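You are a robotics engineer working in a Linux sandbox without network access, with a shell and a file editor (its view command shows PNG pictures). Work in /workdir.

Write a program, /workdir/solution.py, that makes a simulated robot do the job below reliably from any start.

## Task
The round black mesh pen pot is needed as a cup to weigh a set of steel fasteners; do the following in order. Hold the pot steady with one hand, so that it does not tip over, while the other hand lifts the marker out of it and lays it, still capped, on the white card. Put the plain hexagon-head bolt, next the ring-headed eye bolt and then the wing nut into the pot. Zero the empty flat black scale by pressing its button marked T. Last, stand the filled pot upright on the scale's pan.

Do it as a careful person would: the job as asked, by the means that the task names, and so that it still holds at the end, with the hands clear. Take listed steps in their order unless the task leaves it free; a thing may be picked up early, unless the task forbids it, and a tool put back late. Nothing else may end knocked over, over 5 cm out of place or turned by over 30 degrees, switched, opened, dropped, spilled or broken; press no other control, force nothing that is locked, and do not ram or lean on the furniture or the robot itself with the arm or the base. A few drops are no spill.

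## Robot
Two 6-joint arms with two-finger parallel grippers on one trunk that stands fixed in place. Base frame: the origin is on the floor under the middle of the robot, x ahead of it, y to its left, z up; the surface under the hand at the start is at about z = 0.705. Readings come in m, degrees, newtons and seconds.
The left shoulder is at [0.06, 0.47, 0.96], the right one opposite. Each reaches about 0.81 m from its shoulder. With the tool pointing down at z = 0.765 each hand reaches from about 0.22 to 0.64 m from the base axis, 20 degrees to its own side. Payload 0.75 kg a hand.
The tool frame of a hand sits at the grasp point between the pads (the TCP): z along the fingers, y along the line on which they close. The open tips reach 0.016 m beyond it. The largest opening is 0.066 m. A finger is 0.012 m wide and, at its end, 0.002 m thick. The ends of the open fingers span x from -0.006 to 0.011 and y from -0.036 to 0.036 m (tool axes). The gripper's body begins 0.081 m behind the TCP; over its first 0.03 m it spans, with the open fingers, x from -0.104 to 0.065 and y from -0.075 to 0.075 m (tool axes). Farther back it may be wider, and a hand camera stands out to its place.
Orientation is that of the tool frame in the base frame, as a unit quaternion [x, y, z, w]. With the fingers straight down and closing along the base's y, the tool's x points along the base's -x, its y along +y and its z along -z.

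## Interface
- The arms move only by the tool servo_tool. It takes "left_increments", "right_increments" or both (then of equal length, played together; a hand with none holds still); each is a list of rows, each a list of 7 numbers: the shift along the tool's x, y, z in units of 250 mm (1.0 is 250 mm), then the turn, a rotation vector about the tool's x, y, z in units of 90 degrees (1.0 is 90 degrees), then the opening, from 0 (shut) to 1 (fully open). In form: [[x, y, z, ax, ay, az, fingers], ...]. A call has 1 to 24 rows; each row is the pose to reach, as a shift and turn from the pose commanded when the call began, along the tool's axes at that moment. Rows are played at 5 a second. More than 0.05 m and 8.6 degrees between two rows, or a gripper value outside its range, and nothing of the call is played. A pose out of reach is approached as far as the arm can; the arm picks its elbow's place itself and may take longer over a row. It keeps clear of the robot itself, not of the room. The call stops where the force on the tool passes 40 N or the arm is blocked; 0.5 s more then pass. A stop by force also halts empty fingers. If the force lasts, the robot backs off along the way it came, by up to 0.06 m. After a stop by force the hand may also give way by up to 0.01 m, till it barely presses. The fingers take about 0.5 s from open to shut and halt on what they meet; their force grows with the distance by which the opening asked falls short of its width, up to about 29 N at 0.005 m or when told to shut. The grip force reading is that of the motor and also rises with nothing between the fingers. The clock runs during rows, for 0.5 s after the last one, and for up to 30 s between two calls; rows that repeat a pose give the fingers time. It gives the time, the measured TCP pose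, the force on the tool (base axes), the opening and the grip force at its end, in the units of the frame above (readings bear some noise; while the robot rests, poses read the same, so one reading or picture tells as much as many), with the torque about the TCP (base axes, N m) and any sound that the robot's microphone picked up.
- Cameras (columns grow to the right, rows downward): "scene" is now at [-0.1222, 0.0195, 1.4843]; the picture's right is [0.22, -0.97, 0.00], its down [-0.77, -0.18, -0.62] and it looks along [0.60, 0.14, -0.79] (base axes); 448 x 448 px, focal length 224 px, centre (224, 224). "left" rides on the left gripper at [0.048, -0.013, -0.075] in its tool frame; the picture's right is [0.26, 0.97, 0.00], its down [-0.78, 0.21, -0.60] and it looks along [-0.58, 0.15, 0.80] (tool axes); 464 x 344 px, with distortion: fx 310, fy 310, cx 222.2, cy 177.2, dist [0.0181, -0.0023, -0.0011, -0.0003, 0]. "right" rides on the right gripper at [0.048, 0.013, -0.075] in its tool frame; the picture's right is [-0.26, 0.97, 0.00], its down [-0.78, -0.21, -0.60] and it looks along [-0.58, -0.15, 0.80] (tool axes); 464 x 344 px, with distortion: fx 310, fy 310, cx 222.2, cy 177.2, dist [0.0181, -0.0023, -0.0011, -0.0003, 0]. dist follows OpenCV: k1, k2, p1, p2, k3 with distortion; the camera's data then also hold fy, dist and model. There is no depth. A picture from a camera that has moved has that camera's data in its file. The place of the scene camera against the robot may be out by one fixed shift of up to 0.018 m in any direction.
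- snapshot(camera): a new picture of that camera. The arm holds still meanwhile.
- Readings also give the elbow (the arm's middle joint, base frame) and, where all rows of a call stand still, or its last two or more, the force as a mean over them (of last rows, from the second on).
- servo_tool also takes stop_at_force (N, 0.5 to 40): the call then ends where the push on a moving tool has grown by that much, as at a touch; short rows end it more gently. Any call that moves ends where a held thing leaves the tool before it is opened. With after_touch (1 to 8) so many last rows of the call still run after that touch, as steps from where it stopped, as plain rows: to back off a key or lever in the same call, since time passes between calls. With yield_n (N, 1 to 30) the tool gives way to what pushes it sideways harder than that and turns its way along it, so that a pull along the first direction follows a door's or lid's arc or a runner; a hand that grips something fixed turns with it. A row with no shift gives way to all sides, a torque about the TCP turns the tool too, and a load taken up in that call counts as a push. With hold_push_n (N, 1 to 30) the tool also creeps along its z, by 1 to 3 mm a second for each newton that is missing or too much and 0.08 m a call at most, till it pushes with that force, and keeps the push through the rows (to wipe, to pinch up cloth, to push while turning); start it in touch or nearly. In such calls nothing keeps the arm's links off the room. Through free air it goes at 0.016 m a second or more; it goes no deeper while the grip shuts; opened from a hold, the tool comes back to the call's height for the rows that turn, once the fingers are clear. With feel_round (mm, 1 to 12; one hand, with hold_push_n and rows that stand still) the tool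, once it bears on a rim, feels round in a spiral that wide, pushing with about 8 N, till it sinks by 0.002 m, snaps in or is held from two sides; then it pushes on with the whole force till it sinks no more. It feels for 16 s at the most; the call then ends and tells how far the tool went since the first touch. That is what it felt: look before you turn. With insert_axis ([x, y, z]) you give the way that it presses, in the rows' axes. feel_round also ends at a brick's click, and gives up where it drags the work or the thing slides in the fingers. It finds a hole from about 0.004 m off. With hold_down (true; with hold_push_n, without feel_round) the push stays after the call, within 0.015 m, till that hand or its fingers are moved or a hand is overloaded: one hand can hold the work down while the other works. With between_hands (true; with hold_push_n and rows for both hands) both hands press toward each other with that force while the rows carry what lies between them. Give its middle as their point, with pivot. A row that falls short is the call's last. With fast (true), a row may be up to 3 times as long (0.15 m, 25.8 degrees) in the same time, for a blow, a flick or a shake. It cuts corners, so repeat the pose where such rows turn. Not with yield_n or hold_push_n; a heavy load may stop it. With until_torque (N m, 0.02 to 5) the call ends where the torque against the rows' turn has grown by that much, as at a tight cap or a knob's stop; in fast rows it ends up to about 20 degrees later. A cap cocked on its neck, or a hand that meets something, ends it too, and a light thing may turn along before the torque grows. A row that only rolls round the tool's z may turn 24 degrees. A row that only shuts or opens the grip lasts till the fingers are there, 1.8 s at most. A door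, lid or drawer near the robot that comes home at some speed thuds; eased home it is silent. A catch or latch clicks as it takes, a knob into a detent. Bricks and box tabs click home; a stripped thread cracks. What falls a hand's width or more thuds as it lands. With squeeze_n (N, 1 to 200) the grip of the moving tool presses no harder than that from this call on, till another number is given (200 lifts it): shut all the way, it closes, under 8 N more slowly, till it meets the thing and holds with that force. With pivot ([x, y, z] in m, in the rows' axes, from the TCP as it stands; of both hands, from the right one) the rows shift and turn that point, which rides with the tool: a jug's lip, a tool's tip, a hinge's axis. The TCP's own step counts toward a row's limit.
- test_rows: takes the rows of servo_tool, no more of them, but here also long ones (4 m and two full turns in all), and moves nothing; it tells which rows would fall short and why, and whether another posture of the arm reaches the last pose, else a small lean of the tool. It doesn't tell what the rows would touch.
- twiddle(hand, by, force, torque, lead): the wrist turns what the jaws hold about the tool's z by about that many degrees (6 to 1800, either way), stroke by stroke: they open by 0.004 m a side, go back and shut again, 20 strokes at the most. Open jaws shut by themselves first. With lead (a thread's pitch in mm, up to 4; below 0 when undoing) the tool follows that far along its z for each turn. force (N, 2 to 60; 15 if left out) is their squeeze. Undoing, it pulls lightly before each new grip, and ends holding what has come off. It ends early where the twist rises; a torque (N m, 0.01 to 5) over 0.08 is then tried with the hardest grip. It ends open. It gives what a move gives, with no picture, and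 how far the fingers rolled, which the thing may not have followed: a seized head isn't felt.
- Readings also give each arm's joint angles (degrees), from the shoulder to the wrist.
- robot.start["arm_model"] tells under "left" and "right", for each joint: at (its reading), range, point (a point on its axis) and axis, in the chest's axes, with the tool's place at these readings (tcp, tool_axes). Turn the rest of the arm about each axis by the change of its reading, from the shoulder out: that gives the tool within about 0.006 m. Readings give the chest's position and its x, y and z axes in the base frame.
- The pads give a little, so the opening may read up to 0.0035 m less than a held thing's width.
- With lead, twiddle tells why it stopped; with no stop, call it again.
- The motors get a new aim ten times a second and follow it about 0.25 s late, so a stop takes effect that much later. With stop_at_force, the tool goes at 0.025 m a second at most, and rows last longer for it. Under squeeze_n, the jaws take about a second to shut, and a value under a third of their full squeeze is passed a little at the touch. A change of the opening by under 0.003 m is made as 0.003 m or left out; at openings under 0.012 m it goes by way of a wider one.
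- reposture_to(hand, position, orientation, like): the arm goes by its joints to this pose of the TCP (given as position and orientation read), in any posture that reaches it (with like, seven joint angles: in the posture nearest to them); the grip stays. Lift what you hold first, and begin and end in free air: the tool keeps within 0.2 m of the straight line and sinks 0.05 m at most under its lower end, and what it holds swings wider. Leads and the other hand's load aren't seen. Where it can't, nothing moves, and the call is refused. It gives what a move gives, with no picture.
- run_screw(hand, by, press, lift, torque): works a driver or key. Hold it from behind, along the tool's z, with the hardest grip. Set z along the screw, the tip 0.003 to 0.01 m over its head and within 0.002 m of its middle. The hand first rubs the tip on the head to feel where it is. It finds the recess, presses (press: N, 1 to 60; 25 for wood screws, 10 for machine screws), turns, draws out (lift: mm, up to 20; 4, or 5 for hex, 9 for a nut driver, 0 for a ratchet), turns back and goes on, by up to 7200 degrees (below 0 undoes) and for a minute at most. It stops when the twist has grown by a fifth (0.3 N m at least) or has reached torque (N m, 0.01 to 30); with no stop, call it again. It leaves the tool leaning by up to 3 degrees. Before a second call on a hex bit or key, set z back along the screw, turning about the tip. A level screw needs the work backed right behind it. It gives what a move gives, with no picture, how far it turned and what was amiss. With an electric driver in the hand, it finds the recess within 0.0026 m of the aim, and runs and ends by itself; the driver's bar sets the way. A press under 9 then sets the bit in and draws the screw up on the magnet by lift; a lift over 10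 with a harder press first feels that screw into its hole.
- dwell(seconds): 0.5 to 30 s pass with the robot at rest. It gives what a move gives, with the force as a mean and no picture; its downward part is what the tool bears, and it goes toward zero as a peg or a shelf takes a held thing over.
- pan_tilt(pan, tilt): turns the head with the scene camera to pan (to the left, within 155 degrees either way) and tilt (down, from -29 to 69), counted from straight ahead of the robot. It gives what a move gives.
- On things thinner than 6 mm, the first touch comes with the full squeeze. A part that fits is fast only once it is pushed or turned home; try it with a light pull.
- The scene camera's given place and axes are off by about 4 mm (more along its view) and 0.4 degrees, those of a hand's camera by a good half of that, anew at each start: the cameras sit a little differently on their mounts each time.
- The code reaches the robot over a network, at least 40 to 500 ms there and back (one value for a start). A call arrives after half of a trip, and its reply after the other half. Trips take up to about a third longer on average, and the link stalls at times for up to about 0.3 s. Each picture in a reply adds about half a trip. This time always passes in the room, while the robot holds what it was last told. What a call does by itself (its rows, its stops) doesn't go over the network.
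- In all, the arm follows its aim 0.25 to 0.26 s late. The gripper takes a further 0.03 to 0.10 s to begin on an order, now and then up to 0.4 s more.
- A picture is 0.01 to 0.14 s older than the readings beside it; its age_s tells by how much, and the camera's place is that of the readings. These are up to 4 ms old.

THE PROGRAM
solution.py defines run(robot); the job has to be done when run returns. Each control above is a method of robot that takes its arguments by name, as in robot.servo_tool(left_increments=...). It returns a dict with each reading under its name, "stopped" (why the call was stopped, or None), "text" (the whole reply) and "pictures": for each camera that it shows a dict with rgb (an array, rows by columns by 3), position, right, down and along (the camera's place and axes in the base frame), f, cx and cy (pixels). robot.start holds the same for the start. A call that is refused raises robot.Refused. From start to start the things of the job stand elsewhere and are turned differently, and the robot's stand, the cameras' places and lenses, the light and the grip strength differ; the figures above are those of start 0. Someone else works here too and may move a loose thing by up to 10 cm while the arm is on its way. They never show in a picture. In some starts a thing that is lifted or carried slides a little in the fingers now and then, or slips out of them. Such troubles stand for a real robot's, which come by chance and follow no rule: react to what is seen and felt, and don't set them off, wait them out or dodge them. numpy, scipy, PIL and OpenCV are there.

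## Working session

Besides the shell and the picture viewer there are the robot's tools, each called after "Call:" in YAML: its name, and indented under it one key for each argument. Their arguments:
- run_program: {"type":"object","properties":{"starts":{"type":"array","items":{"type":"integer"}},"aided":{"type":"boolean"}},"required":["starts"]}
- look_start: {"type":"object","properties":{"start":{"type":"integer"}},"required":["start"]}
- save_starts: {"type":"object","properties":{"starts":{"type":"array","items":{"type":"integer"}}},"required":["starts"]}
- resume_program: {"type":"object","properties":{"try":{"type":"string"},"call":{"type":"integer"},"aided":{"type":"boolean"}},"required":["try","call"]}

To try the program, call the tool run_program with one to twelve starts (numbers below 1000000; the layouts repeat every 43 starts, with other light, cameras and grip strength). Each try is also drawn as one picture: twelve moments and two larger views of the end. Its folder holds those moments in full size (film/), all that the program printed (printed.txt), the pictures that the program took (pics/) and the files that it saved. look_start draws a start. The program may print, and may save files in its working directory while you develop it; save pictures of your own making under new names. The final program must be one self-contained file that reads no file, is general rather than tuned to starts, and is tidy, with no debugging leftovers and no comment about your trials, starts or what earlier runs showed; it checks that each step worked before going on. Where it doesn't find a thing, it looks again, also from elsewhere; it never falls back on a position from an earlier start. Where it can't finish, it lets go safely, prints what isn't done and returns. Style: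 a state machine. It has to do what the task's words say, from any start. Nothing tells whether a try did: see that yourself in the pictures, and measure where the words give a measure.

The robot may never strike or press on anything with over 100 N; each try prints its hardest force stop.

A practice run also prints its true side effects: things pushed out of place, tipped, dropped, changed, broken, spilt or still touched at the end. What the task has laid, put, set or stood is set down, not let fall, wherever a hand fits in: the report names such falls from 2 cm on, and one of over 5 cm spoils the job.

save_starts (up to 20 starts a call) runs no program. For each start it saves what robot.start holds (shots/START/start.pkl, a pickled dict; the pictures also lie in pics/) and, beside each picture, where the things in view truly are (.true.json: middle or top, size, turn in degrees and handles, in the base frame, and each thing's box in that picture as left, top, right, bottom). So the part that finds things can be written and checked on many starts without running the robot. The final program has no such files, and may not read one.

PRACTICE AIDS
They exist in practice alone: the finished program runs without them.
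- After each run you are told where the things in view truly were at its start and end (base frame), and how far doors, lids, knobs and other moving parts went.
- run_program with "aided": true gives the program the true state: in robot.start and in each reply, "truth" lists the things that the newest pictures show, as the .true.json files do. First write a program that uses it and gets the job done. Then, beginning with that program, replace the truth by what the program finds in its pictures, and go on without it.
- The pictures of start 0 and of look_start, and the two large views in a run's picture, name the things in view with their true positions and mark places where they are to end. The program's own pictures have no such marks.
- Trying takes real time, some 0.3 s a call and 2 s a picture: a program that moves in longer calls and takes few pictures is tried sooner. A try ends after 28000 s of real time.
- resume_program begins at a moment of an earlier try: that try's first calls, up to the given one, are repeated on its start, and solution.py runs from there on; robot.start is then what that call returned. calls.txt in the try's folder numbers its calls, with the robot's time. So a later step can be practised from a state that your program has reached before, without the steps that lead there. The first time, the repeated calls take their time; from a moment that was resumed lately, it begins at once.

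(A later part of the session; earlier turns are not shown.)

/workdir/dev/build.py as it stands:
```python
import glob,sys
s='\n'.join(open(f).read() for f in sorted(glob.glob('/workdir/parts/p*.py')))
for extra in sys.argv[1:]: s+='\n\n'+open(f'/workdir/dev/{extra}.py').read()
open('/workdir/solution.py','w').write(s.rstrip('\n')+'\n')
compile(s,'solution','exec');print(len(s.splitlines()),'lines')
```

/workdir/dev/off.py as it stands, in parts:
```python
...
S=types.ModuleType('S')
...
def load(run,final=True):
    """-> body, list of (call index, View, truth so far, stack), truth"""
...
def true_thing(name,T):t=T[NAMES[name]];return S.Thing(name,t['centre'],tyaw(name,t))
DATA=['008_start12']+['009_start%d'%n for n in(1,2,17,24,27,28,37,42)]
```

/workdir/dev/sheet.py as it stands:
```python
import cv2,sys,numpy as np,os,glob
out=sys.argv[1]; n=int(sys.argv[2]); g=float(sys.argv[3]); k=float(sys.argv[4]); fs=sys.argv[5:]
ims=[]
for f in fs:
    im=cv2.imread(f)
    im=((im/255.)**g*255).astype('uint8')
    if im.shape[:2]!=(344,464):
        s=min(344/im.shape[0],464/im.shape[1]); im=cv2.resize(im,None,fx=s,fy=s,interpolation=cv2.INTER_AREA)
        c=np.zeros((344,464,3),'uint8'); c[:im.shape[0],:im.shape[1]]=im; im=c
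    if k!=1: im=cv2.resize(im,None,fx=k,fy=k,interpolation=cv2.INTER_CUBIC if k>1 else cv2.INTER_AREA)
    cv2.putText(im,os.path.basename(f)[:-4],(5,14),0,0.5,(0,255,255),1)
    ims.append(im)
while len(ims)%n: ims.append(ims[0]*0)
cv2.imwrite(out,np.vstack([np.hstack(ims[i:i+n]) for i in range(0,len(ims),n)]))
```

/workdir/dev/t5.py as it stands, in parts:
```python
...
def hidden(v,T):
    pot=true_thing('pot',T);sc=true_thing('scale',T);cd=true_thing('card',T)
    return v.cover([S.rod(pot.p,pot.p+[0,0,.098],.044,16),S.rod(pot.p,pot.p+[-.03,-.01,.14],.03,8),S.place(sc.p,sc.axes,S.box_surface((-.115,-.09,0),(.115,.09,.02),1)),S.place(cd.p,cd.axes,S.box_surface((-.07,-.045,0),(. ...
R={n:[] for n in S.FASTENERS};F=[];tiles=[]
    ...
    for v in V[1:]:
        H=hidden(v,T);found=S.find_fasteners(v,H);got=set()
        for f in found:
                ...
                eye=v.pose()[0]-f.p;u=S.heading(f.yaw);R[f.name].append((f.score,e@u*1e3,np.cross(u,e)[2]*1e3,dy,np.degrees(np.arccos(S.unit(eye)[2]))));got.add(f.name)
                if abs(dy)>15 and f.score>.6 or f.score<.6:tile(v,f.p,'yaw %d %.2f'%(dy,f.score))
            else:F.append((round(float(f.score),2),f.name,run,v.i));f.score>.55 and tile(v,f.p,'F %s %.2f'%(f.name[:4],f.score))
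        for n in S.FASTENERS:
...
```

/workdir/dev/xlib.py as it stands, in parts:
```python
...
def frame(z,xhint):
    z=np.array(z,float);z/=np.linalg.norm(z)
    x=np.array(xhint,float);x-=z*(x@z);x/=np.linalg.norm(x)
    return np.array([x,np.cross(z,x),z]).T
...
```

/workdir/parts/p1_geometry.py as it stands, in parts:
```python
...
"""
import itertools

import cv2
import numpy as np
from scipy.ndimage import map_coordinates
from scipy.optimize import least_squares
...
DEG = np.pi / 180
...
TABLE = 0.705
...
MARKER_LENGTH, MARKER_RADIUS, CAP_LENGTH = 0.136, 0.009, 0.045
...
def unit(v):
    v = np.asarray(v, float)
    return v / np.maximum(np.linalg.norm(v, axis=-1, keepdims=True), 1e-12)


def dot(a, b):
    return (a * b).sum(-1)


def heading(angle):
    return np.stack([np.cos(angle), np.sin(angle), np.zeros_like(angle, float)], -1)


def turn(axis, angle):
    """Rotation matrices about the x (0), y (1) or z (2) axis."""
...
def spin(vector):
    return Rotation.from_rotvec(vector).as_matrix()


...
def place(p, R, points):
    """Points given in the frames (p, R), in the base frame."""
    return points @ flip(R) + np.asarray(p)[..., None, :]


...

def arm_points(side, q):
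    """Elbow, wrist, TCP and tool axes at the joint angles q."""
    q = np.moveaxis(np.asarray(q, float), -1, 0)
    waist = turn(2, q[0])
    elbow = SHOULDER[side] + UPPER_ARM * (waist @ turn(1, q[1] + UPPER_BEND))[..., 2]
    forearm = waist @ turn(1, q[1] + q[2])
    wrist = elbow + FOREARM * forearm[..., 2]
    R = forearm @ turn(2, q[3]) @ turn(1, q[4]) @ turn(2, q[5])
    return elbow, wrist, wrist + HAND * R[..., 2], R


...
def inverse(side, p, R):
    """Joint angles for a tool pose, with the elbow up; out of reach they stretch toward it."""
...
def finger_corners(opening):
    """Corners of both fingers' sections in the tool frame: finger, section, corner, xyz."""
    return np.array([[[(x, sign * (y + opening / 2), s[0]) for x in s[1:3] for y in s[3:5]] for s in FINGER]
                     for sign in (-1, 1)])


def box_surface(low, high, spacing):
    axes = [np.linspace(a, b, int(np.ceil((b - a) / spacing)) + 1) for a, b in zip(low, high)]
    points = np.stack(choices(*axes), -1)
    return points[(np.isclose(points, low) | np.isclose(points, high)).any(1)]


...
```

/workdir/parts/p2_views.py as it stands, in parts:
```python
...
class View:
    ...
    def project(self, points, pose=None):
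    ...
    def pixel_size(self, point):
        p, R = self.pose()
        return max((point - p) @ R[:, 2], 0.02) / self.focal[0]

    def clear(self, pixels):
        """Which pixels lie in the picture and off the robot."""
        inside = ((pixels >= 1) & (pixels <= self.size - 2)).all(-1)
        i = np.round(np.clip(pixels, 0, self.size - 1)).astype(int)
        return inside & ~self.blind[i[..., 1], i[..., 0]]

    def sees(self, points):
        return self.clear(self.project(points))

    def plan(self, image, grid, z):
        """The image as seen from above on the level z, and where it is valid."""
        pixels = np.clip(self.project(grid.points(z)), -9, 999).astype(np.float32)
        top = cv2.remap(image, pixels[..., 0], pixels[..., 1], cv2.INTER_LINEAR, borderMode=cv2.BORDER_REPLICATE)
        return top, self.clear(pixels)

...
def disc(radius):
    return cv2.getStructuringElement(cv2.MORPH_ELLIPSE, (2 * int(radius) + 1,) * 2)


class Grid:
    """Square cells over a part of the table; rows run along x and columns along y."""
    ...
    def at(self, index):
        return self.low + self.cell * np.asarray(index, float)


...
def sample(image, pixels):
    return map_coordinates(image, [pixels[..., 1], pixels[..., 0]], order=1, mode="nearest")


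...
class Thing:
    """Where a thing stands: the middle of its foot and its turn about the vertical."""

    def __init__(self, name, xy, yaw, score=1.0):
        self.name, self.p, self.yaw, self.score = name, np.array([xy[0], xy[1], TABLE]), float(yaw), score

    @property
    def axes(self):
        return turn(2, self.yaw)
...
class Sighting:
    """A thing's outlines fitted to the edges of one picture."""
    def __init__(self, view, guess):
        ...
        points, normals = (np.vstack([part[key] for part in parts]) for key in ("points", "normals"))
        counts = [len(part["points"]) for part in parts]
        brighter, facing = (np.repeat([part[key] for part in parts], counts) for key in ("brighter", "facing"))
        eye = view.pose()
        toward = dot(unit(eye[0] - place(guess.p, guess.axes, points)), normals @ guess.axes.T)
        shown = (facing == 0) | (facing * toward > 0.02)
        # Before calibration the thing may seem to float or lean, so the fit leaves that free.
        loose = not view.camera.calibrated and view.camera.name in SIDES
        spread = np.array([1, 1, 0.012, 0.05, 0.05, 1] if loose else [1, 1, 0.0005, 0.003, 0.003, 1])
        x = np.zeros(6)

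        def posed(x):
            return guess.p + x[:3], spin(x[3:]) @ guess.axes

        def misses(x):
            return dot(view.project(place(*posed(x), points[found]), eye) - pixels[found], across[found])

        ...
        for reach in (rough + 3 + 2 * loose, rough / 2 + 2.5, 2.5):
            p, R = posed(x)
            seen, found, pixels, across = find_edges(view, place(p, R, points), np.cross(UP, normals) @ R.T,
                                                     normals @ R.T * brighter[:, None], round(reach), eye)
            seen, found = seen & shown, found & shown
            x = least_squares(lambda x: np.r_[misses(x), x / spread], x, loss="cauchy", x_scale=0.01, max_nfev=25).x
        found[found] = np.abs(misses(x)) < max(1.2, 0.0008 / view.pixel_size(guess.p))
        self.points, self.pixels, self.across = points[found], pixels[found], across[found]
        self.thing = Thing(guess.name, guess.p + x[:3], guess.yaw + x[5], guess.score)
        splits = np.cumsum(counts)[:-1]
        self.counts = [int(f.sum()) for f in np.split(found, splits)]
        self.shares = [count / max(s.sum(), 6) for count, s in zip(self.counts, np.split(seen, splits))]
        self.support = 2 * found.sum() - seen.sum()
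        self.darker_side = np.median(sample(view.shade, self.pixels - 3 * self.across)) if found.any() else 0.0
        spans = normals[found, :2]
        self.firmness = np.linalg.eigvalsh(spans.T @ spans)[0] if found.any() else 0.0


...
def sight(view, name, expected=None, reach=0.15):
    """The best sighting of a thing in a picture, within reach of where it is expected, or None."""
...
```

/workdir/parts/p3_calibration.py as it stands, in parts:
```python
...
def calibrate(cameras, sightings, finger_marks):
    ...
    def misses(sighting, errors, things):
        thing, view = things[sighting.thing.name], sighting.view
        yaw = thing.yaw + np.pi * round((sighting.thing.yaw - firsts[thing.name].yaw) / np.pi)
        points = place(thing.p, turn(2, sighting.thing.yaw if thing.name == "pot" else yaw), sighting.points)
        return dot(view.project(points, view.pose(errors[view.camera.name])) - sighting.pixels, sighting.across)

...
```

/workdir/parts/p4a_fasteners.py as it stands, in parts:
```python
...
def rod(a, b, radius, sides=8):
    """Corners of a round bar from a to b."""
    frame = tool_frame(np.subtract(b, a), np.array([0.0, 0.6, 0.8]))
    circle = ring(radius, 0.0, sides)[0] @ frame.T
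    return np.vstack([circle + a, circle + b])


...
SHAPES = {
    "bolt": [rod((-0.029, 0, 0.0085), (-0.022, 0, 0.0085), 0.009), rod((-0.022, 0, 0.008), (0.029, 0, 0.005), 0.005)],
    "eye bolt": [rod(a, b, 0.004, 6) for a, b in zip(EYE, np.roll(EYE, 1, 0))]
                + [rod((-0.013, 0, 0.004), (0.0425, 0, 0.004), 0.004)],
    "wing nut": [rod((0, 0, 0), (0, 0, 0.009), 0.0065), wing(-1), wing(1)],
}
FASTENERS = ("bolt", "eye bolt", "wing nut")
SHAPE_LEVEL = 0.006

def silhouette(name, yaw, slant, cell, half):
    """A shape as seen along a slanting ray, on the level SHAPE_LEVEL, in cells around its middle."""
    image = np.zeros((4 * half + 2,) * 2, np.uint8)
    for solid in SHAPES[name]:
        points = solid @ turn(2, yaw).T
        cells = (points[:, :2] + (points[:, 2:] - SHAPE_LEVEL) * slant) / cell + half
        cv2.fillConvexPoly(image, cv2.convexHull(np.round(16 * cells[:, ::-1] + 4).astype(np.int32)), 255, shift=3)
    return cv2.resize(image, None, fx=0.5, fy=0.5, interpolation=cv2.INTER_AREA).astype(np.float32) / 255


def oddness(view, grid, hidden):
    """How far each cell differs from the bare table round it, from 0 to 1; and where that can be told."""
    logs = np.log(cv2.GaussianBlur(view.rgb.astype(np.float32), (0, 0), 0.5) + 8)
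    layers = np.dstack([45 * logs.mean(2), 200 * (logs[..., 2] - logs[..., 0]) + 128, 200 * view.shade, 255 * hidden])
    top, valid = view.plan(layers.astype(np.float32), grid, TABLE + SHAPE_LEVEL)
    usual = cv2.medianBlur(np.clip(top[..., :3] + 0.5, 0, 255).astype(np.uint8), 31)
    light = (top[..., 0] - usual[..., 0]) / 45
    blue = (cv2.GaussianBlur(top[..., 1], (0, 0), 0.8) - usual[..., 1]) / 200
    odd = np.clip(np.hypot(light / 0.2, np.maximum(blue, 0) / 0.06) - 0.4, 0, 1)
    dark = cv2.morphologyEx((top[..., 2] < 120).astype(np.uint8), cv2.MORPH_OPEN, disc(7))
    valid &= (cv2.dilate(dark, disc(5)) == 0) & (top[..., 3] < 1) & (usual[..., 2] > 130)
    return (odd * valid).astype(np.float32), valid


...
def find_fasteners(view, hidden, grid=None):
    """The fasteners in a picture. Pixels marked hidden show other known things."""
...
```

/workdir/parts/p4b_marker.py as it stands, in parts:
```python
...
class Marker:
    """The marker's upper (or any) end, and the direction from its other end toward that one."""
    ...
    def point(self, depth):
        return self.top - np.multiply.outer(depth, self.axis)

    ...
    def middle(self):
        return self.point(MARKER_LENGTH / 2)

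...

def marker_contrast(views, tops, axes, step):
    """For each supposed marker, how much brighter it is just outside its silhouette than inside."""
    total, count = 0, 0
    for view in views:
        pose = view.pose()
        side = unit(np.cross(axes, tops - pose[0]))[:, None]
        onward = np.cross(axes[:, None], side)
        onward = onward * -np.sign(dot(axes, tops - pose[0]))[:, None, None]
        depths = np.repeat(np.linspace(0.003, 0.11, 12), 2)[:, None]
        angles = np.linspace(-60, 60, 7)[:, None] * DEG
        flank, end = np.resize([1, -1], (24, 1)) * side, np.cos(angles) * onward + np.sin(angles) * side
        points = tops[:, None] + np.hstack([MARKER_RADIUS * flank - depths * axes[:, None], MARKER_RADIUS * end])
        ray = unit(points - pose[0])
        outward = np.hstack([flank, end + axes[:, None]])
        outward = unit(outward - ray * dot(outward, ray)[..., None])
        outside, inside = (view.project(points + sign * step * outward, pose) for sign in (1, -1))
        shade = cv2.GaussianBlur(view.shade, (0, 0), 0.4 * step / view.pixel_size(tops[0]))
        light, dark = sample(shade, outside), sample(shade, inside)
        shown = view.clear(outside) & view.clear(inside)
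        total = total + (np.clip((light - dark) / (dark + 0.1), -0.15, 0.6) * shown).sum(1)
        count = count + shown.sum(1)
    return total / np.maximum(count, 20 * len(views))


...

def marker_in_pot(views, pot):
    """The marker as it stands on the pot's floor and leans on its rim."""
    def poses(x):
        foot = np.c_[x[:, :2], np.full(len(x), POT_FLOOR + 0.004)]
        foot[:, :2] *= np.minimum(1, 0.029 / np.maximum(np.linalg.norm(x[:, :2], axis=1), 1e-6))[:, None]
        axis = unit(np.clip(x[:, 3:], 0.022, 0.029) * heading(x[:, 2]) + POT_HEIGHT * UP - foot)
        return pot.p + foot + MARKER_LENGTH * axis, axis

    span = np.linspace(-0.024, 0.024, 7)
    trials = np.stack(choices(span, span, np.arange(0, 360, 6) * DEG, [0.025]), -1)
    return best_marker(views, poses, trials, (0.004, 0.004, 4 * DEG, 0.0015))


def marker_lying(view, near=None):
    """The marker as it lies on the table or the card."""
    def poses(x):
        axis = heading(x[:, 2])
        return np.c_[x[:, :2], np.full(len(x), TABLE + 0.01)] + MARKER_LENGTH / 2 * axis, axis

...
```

```bash
cd /workdir; python3 - <<'E'
p='parts/p4b_marker.py';s=open(p).read()
a=s.index("def marker_contrast");b=s.index("def marker_in_pot")
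s=s[:a]+'''# The marker's edges: depth from the cap's end, angle round it from the camera's side, and the way
# to the bright side (outward, along the axis). They are its flanks, its end and its stripes.
MARKER_EDGES = np.array(
    [(depth, angle, 1, 0) for depth in np.r_[3:41:5, 72:106:5] / 1000 for angle in (-90, 90)]
    + [(0, angle, 1, 1) for angle in np.linspace(105, 255, 6)]
    + [(depth, angle, 0, way) for depth, way in ((0.043, -1), (0.0665, 1), (0.110, -1)) for angle in (-45, -15, 15, 45)])


def marker_contrast(views, tops, axes, step):
    """For each supposed marker, the contrast summed along its visible edges, and their length."""
    depth, angle, out, along = MARKER_EDGES.T[..., None]
    total, length = 0, 0
    for view in views:
        pose = view.pose()
        side = np.cross(axes, unit(pose[0] - tops))
        radial = (np.cos(angle * DEG) * np.cross(unit(side), axes)[:, None] + np.sin(angle * DEG) * unit(side)[:, None])
        radial[dot(axes, pose[0] - tops) < 0] *= np.where(depth == 0, -1, 1)
        points = tops[:, None] - depth * axes[:, None] + MARKER_RADIUS * radial
        ray, bright = unit(points - pose[0]), out * radial + along * axes[:, None]
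        bright = unit(bright - ray * dot(bright, ray)[..., None])
        outside, inside = (view.project(points + sign * step * bright, pose) for sign in (1, -1))
        shade = cv2.GaussianBlur(view.shade, (0, 0), 0.4 * step / view.pixel_size(tops[0]))
        light, dark = sample(shade, outside), sample(shade, inside)
        weight = view.clear(outside) * view.clear(inside) * np.where(along.T == 0, np.linalg.norm(side, axis=1)[:, None], 1)
        total = total + (np.clip((light - dark) / (dark + 0.1), -0.2, 0.45) * weight).sum(1)
        length = length + weight.sum(1)
    return total, length


def best_marker(views, poses, trials, spread):
    """The best of the trial values for poses(), improved by a search that narrows step by step."""
    def ranked(trials, step):
        total, length = marker_contrast(views, *poses(trials), step)
        return trials[np.argsort(0.05 * length - total)]

    random = np.random.default_rng(0)
    best = ranked(trials, 0.004)[:8]
    for share, step in ((1.0, 0.003), (0.6, 0.0025), (0.4, 0.002), (0.2, 0.002)):
        best = ranked(np.repeat(best, 40, 0) + share * np.multiply(spread, random.normal(size=(40 * len(best), len(spread)))), step)[:8]
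    tops, axes = poses(best[:1])
    total, length = marker_contrast(views, tops, axes, 0.0025)
    return Marker(tops[0], axes[0], total[0] / max(length[0], 20))


'''+s[b:]
open(p,'w').write(s)
E
cat > dev/t6.py <<'E'
from off import *
import time,itertools
R=[];Q=[];F=[]
for run in DATA:
    b,V,T=load(run);cap=T['marker cap'];a=np.radians(cap['yaw']);u=np.r_[np.cos(a)*.407,np.sin(a)*.407,.9135];top=np.array(cap['centre'])+.0225*u;o=[];tp=true_thing('pot',T);W=[]
    def ev(vs,pot):
        m=S.marker_in_pot(vs,pot);e=(m.point(.014)-(top-.014*u)-(pot.p-tp.p))*1e3
        return m.score,np.linalg.norm(e),np.degrees(np.arccos(m.axis@u))
    for v in V[1:]:
        s=S.Sighting(v,tp)
        if not s.convincing or not v.sees(top):continue
        e=v.pose()[0]-top;R.append((*ev([v],s.thing),np.degrees(np.arccos(S.unit(e)@u)),np.linalg.norm(e)));W.append((v,s,S.unit(e)))
    for (v,s,e),(w,s2,e2) in itertools.combinations(W[-5:],2):
        if v.camera is w.camera and e@e2<.9:Q.append((*ev([v,w],s.thing),np.degrees(np.arccos(e@e2))))
    F+=[round(float(S.marker_lying(v).score),2) for v in V[1::4]]
R=np.array(R);Q=np.array(Q)
for lo,hi in((0,15),(15,25),(25,40),(40,90)):
    r=R[(R[:,3]>lo)&(R[:,3]<=hi)];print(lo,hi,len(r),'score min',r[:,0].min().round(2),'pos',np.percentile(r[:,1],[50,90,100]).round(1),'ang',np.percentile(r[:,2],[50,90,100]).round(1))
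print('pairs',len(Q),Q[:,0].min(),np.percentile(Q[:,1],[50,90,100]),np.percentile(Q[:,2],[50,90,100]))
print(sorted(F)[-10:])
E
cd dev; time python3 t6.py
```

```text
0 15 20 score min 0.08 pos [35.  66.6 68.5] ang [24.5 45.  48.2]
15 25 13 score min 0.22 pos [ 1.9  5.  32.5] ang [ 1.4  7.  18.2]
25 40 30 score min 0.22 pos [2.4 4.8 9. ] ang [nan nan nan]
40 90 31 score min 0.12 pos [3.4 5.5 7.7] ang [nan nan nan]
pairs 35 0.18317924034948227 [1.718 3.174 4.591] [nan nan nan]
[0.25, 0.26, 0.26, 0.28, 0.3, 0.3, 0.3, 0.31, 0.32, 0.33]/workdir/dev/t6.py:8: RuntimeWarning: invalid value encountered in arccos
  return m.score,np.linalg.norm(e),np.degrees(np.arccos(m.axis@u))

real	0m33.678s
user	0m33.598s
sys	0m0.240s
```

```bash
cd /workdir; P=runs/007_start9/pics; python3 dev/sheet.py dev/s.png 4 0.7 1 $P/136_left.png $P/149_left.png $P/166_left.png $P/177_left.png
```

```text
(no output)
```

View /workdir/dev/s.png

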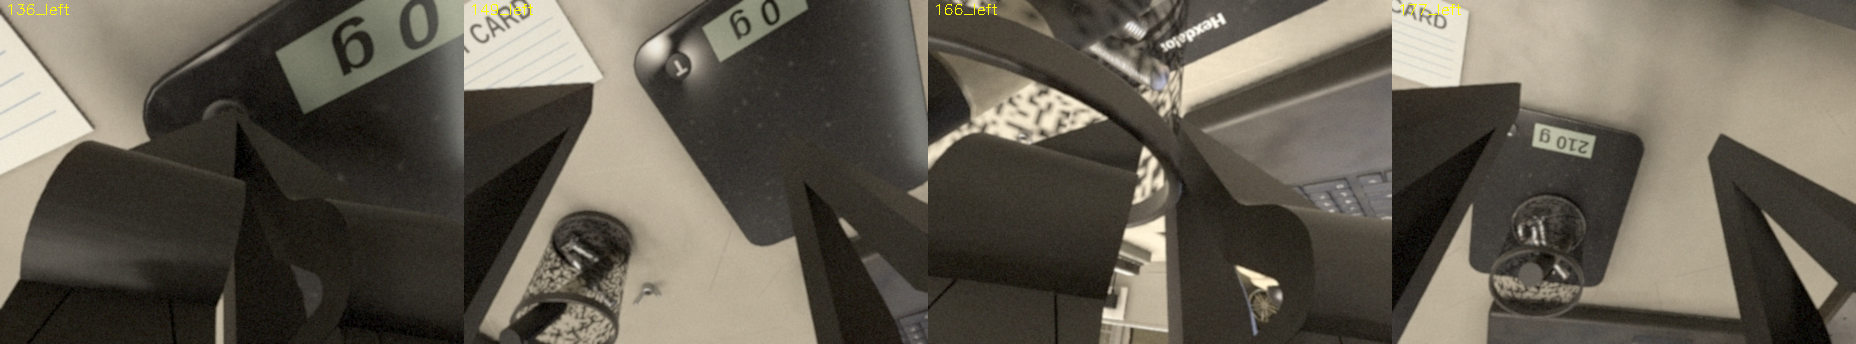

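```bash
cd /workdir/dev; python3 - <<'E'
from off import *
L=pickle.load(open('../runs/007_start9/log.pkl','rb'))
from scipy.spatial.transform import Rotation as Rot
for i in list(range(132,149))+list(range(151,174)):
    t,r,c=L[i]
    if t!='go':continue
    p=np.array(r['left_position']);R=Rot.from_quat(r['left_orientation']).as_matrix()
    print(i,'z %.4f'%p[2],'lead',((c['left'][0]-p)*1e3).round(1),np.degrees(S.inverse('left',*c['left'])-S.inverse('left',p,R)).round(1),r['left_ft_force'],r['left_width'],'click' if 'click' in r['text'] else '')
E
```

```text
132 z 0.8174 lead [ 5.7 -0.7 16.7] [ 0.2 -1.9 -0.2  0.5  0.1 -0.5] [12.8, -9.2, -9.4] 0.0061 
133 z 0.8325 lead [ 5.9 -1.5 18.7] [ 0.  -2.  -0.3  1.2  0.  -1.4] [2.7, -2.0, -12.4] 0.0061 
134 z 0.8334 lead [ 6.  -3.7 19.4] [-0.2 -2.  -0.6  1.5  0.  -1.8] [-0.1, 0.7, -12.6] 0.0061 
135 z 0.8349 lead [ 5.1 -4.  18.4] [-0.3 -1.9 -0.4  1.1 -0.3 -1.2] [0.9, 0.5, -10.5] 0.0061 
137 z 0.8139 lead [-0.2  1.7 -4.9] [-0.   0.6 -0.   1.2 -0.2 -1.2] [-2.8, 2.1, 3.9] 0.0061 
138 z 0.8067 lead [ 1.5  1.5 -2.5] [ 0.1  0.4 -0.2  0.9 -0.2 -1.1] [-6.9, 3.6, 2.9] 0.0061 
139 z 0.8070 lead [ 2.1  1.9 -1.2] [ 0.1  0.3 -0.3  1.4 -0.1 -1.5] [0.3, -1.1, 2.2] 0.0061 
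140 z 0.8070 lead [2.4 1.  0.7] [ 0.   0.  -0.3  1.5 -0.2 -1.7] [-3.5, 2.1, -1.5] 0.0061 
141 z 0.8069 lead [ 2.7 -0.5  3. ] [-0.2 -0.2 -0.3  1.7 -0.3 -1.8] [-4.6, 2.3, -2.3] 0.0061 
143 z 0.8068 lead [ 2.5 -0.8  3.1] [-0.1 -0.2 -0.2  1.2 -0.3 -1.5] [-2.0, 1.6, -1.0] 0.0251 
144 z 0.8952 lead [ 4.4 -2.3 14.7] [-0.2 -1.3 -0.6  0.9 -0.1 -0.7] [1.1, -1.7, -8.9] 0.0251 
145 z 0.9423 lead [-1.9 -0.2  4.9] [-0.3 -0.9  0.1  0.   0.2 -0.2] [8.9, -9.4, -3.2] 0.0661 Traceback (most recent call last):
  File "<stdin>", line 5, in <module>
IndexError: list index out of range
```

```bash
cd /workdir/dev; python3 - <<'E'
from off import *
L=pickle.load(open('../runs/007_start9/log.pkl','rb'))
from scipy.spatial.transform import Rotation as Rot
def show(rng,h):
  for i in rng:
    t,r,c=L[i]
    if t!='go':continue
    p=np.array(r[h+'_position']);R=Rot.from_quat(r[h+'_orientation']).as_matrix()
    print(i,(p*1e3).round(1),'lead',((c[h][0]-p)*1e3).round(1),np.degrees(S.inverse(h,*c[h])-S.inverse(h,p,R)).round(1),r[h+'_ft_force'],r[h+'_width'],'click' if 'click' in r['text'] else '')
show(range(108,122),'left');print();show(range(44,56),'right')
E
```

```text
108 [332.9 116.1 754.6] lead [-1.   4.3 -4.9] [ 0.2  0.3  0.6 -0.  -0.5  0.6] [1.9, -1.3, 5.2] 0.0 
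109 [332.2 119.2 749.7] lead [-1.2  5.4 -5.2] [ 0.2  0.5  0.5  0.2 -0.   0.2] [1.0, -1.3, 4.5] 0.0 
111 [331.5 120.1 746.1] lead [-0.5  4.5 -4.6] [ 0.3  0.5  0.3  0.1 -0.   0.3] [0.9, -2.7, 6.3] 0.0 
112 [331.  121.1 742.7] lead [ 0.   3.5 -4.2] [ 0.2  0.4  0.2  0.2 -0.2  0.2] [-2.2, 2.1, 5.3] 0.0 
113 [331.  121.1 740.4] lead [ 0.   3.5 -4.9] [ 0.2  0.6  0.2  0.3 -0.2  0.1] [-2.5, 2.7, 8.2] 0.0 click
114 [331.1 121.  740.2] lead [-0.1  3.6 -7.7] [ 0.2  0.9  0.2  0.3 -0.6  0.1] [-4.7, 5.7, 14.7] 0.0 
115 [331.1 120.9 740.1] lead [ -0.1   3.7 -10.6] [ 0.2  1.3  0.1  0.3 -0.9  0.1] [-6.7, 7.1, 19.5] 0.0 
116 [331.3 120.8 740. ] lead [ -0.3   3.8 -13.5] [ 0.2  1.7  0.   0.2 -1.1  0.1] [-6.0, 7.0, 25.3] 0.0 
117 [331.4 120.7 739.9] lead [ -0.4   3.9 -16.4] [ 0.2  2.1  0.   0.2 -1.5  0.1] [-9.8, 12.0, 31.1] 0.0 
118 [331.8 119.8 740.6] lead [ -0.8   4.8 -20.1] [ 0.2  2.6  0.   0.3 -1.8  0.1] [-2.8, 4.1, 0.8] 0.0004 
120 [327.4 129.  859.5] lead [ 3.6 -4.4 14. ] [ 0.  -1.2 -1.1  0.   0.7  0. ] [1.0, -0.6, -9.3] 0.0654 

44 [ 295.5 -121.5  726.3] lead [-0.8  0.3 -4.4] [ 0.   0.6  0.   0.2 -0.7 -0.4] [-6.8, -11.5, 6.2] 0.03 
45 [ 295.3 -120.7  722. ] lead [-1.2 -0.4 -4.9] [ 0.1  0.6  0.1  0.1 -0.7 -0. ] [-7.2, -10.1, 7.1] 0.03 
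47 [ 295.5 -118.9  722. ] lead [-1.4 -2.2 -4.9] [ 0.1  0.6  0.2 -0.3 -0.4  0.2] [-3.5, -5.3, 5.5] 0.0084 
48 [ 293.1 -125.   877.3] lead [ 2.7  3.6 14.6] [ 0.1 -1.6 -0.6 -0.3  0.4  0.3] [-1.0, -0.6, -11.0] 0.0084 
50 [447.3 -53.1 873. ] lead [ 2.9  0.7 -1.6] [-0.1  0.7 -1.  -0.2  0.2  0.5] [-19.5, -21.4, -2.8] 0.0084 
51 [450.3 -50.2 825. ] lead [-0.3 -2.2 -7.6] [-0.1  0.7  0.1 -0.2 -0.2  0.2] [0.2, 1.9, 5.3] 0.0084 
52 [449.2 -52.5 814.3] lead [ 0.5 -2.5 -5. ] [-0.1  0.4  0.3 -0.4 -0.2  0.1] [-14.5, -16.1, 1.5] 0.0084 
53 [449.  -53.  812.9] lead [ 1.4 -2.  -0.4] [-0.1 -0.3  0.6 -0.3 -0.5 -0.2] [4.6, 5.6, 2.3] 0.0084 
54 [449.4 -53.4 812.8] lead [ 2.2 -1.1  4. ] [-0.2 -0.8  0.8 -0.2 -0.8 -0. ] [0.3, 1.4, 1.7] 0.0084 
55 [449.9 -53.4 812.7] lead [ 2.1 -0.   8.4] [-0.1 -1.3  1.  -0.2 -0.9  0.1] [-5.4, -5.9, -1.6] 0.0084 
```

```bash
cd /workdir; python3 - <<'E'
p='parts/p1_geometry.py';s=open(p).read()
s=s.replace('''def box_surface(low, high, spacing):''','''def finger_points(opening):
    """Points that cover both fingers closely, in the tool frame."""
    corners = finger_corners(opening)
    corners = np.concatenate([corners, (corners[:, :, :2] + corners[:, :, 2:]) / 2], 2)
    return np.concatenate([corners, (corners[:, 1:] + corners[:, :-1]) / 2], 1).reshape(-1, 3)


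def box_surface(low, high, spacing):''')
s=s.replace("from scipy.ndimage import map_coordinates","from scipy.ndimage import distance_transform_edt, gaussian_filter, map_coordinates")
s=s.replace("import itertools\n","import itertools\nfrom collections import Counter, namedtuple\n")
s=s.replace('''def arm_points(side, q):''','''def pointing_down(yaw, lean, azimuth):
    """Tool axes with the fingers down, turned by yaw and then leant about a level axis."""
    return spin(lean[:, None] * heading(azimuth)) @ turn(2, yaw) @ np.diag([-1.0, 1.0, -1.0])


def arm_points(side, q):''')
open(p,'w').write(s)

p='parts/p2_views.py';s=open(p).read()
s=s.replace('''    def __init__(self, name, xy, yaw, score=1.0):
        self.name, self.p, self.yaw, self.score = name, np.array([xy[0], xy[1], TABLE]), float(yaw), score
''','''    def __init__(self, name, xy, yaw, score=1.0):
        self.name, self.p, self.score = name, np.array([xy[0], xy[1], TABLE]), score
        self.yaw = 0.0 if name == "pot" else float(yaw)
        self.whole = True   # whether all of it was in sight
''')
s=s.replace('''        self.thing = Thing(guess.name, guess.p + x[:3], guess.yaw + x[5], guess.score)
''','''        self.thing = Thing(guess.name, guess.p + x[:3], guess.yaw + x[5], guess.score)
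        self.in_sight = int(seen.sum())
''')
s=s.replace('''spread = np.array([1, 1, 0.012, 0.05, 0.05, 1] if loose else [1, 1, 0.0005, 0.003, 0.003, 1])''','''spread = np.array([1, 1, 0.012, 0.05, 0.05, 1] if loose else [0.02, 0.02, 0.0005, 0.003, 0.003, 1])
        spread[5] = 1e-4 if guess.name == "pot" else 1''')
open(p,'w').write(s)

p='parts/p3_calibration.py';s=open(p).read()
s=s.replace('''        points = place(thing.p, turn(2, sighting.thing.yaw if thing.name == "pot" else yaw), sighting.points)
''','''        points = place(thing.p, turn(2, yaw), sighting.points)
''')
open(p,'w').write(s)

p='parts/p4a_fasteners.py';s=open(p).read()
a=s.index("def oddness")
s=s[:a]+'''class Oddness:
    """How far each cell of a picture's plan view differs from the bare table round it, from 0 to 1.

    Steel is lighter, darker and bluer than the table. Pixels marked hidden show other known things.
    """

    def __init__(self, view, grid, hidden):
        self.grid, self.eye = grid, view.pose()[0]
        logs = np.log(cv2.GaussianBlur(view.rgb.astype(np.float32), (0, 0), 0.5) + 8)
        layers = [45 * logs.mean(2), 200 * (logs[..., 2] - logs[..., 0]) + 128, 200 * view.shade, 255 * hidden]
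        top, valid = view.plan(np.dstack(layers).astype(np.float32), grid, TABLE + SHAPE_LEVEL)
        usual = cv2.medianBlur(np.clip(top[..., :3] + 0.5, 0, 255).astype(np.uint8), 31)
        light = (top[..., 0] - usual[..., 0]) / 45
        blue = (cv2.GaussianBlur(top[..., 1], (0, 0), 0.8) - usual[..., 1]) / 200
        dark = cv2.morphologyEx((top[..., 2] < 115).astype(np.uint8), cv2.MORPH_OPEN, disc(7))
        self.valid = valid & (cv2.dilate(dark, disc(4)) == 0) & (top[..., 3] < 1) & (usual[..., 2] > 125)
        self.odd = np.clip(np.hypot(light / 0.2, np.maximum(blue, 0) / 0.06) - 0.4, 0, 1) * self.valid
        self.glints = (blue > 0.025) & (top[..., 2] > 150) & self.valid

    def slant(self, xy):
        return (xy - self.eye[:2]) / (self.eye[2] - TABLE)

    def match(self, name, turns, chosen, least_shown=0.8):
        """The place and turn in which a shape best covers the chosen odd cells; its score is the overlap."""
        rows, columns = np.nonzero(chosen)
        low = np.maximum((rows.min() - 20, columns.min() - 20), 0)
        part = np.s_[low[0]:rows.max() + 20, low[1]:columns.max() + 20]
        odd, valid = (self.odd * chosen)[part].astype(np.float32), self.valid[part].astype(np.float32)
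        slant = self.slant(self.grid.at((rows.mean(), columns.mean())))

        def fit(yaw):
            shape = silhouette(name, yaw, slant, self.grid.cell)
            common, shown = (cv2.filter2D(image, -1, shape, borderType=cv2.BORDER_CONSTANT) for image in (odd, valid))
            overlap = 2 * common / (odd.sum() + np.maximum(shown, least_shown * shape.sum()))
            i = np.unravel_index(overlap.argmax(), overlap.shape)
            return Thing(name, self.grid.at(low + i), yaw, overlap[i])

        rough = max(map(fit, turns), key=lambda thing: thing.score)
        return max(map(fit, rough.yaw + np.arange(-8, 9, 2) * DEG), key=lambda thing: thing.score)

    def blobs(self):
        """Patches of odd cells that have a fastener's size and glint."""
        patches = cv2.dilate((cv2.GaussianBlur(self.odd, (0, 0), 1.2) > 0.6).astype(np.uint8), disc(3))
        count, labels, stats, middles = cv2.connectedComponentsWithStats(patches)
        for label in range(1, count):
            if (200 < stats[label, 4] < 2600 and stats[label, 2:4].max() < 115
                    and np.linalg.norm(self.slant(self.grid.at(middles[label][::-1]))) < 1.2
                    and self.glints[labels == label].sum() >= 6):
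                yield labels == label

    def fasteners(self):
        found = []
        for blob in self.blobs():
            around = (cv2.dilate(blob.astype(np.uint8), disc(8)) > 0) & ~blob
            bare = (self.valid & (self.odd < 0.3))[around].mean()
            if bare > 0.5:
                found.append(max((self.match(name, np.arange(0, 360, 12) * DEG, blob) for name in FASTENERS),
                                 key=lambda thing: thing.score))
                found[-1].whole = self.valid[blob].all() and bare > 0.7
        return found

    def follow(self, fastener):
        """The best match for a fastener near its known place; None if that place is out of sight."""
        shape = silhouette(fastener.name, fastener.yaw, self.slant(fastener.p[:2]), self.grid.cell)
        shift = np.round((fastener.p[:2] - self.grid.low) / self.grid.cell - len(shape) // 2)
        cells = cv2.warpAffine(shape, np.c_[np.eye(2), shift[::-1]], self.grid.shape[::-1]) > 0.5
        if self.valid[cells].mean() < 0.5:
            return None
        return self.match(fastener.name, [fastener.yaw], cv2.dilate(cells.astype(np.uint8), disc(10)) > 0, 0.5)
'''
s=s.replace('''def silhouette(name, yaw, slant, cell, half):
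    """A shape as seen along a slanting ray, on the level SHAPE_LEVEL, in cells around its middle."""
''','''def silhouette(name, yaw, slant, cell):
    """A shape as seen along a slanting ray, on the level SHAPE_LEVEL, in cells around its middle."""
    half = int((np.abs(np.vstack(SHAPES[name])).max() + 0.014 * np.linalg.norm(slant)) / cell) + 3
''')
open(p,'w').write(s)

p='dev/t5.py';s=open(p).read()
s=s.replace("S.place(cd.p,cd.axes,S.box_surface((-.07,-.045,0),(.07,.045,.002),1))]","*[S.rod(cd.point(x*.06,y*.035),cd.point(x*.06,y*.035,.002),.014) for x in(1,-1) for y in(1,-1)]]")
s=s.replace("S.find_fasteners(v,H)","S.Oddness(v,S.Grid(*S.WORK_AREA,.001),H).fasteners()")
s=s.replace("if abs(dy)>15 and f.score>.6 or f.score<.6:","if f.whole and(abs(dy)>15 or f.score<.7):").replace("F.append((round(float(f.score),2),f.name,run,v.i));f.score>.55 and","F.append((bool(f.whole),round(float(f.score),2),f.name,run,v.i));f.whole and")
open(p,'w').write(s)
E
cd dev; python3 t5.py
```

```text
008_start12 0.34 009_start1 0.36 009_start2 0.37 009_start17 0.34 009_start24 0.25 009_start27 0.42 009_start28 0.41 009_start37 0.42 009_start42 0.52 
bolt 56 score pct [0.72 0.76 0.81 0.83] med [-0.9 -0.3  1.5] p90 [4.4 5.  5. ] max [ 10.4   7.3 171. ]
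eye bolt 65 score pct [0.67 0.75 0.84 0.86] med [-0.2 -0.7  0. ] p90 [4.4 3.  2. ] max [5.9 4.9 7. ]
wing nut 85 score pct [0.67 0.72 0.79 0.81] med [0.6 0.4 0. ] p90 [4.1 4.  8.2] max [ 8.5  7.4 54. ]
130 [(True, 0.74, 'wing nut', '009_start1', 62), (True, 0.68, 'bolt', '008_start12', 53), (False, 0.9, 'bolt', '009_start28', 29), (False, 0.89, 'bolt', '009_start37', 9), (False, 0.88, 'bolt', '009_start1', 20), (False, 0.85, 'bolt', '009_start28', 16), (False, 0.83, 'wing nut', '009_start28', 59), (False, 0.83, 'bolt', '009_start28', 8), (False, 0.83, 'bolt', '009_start27', 34), (False, 0.83, 'bolt', '009_start2', 45), (False, 0.82, 'bolt', '009_start42', 11), (False, 0.82, 'bolt', '009_start2', 43)]
```

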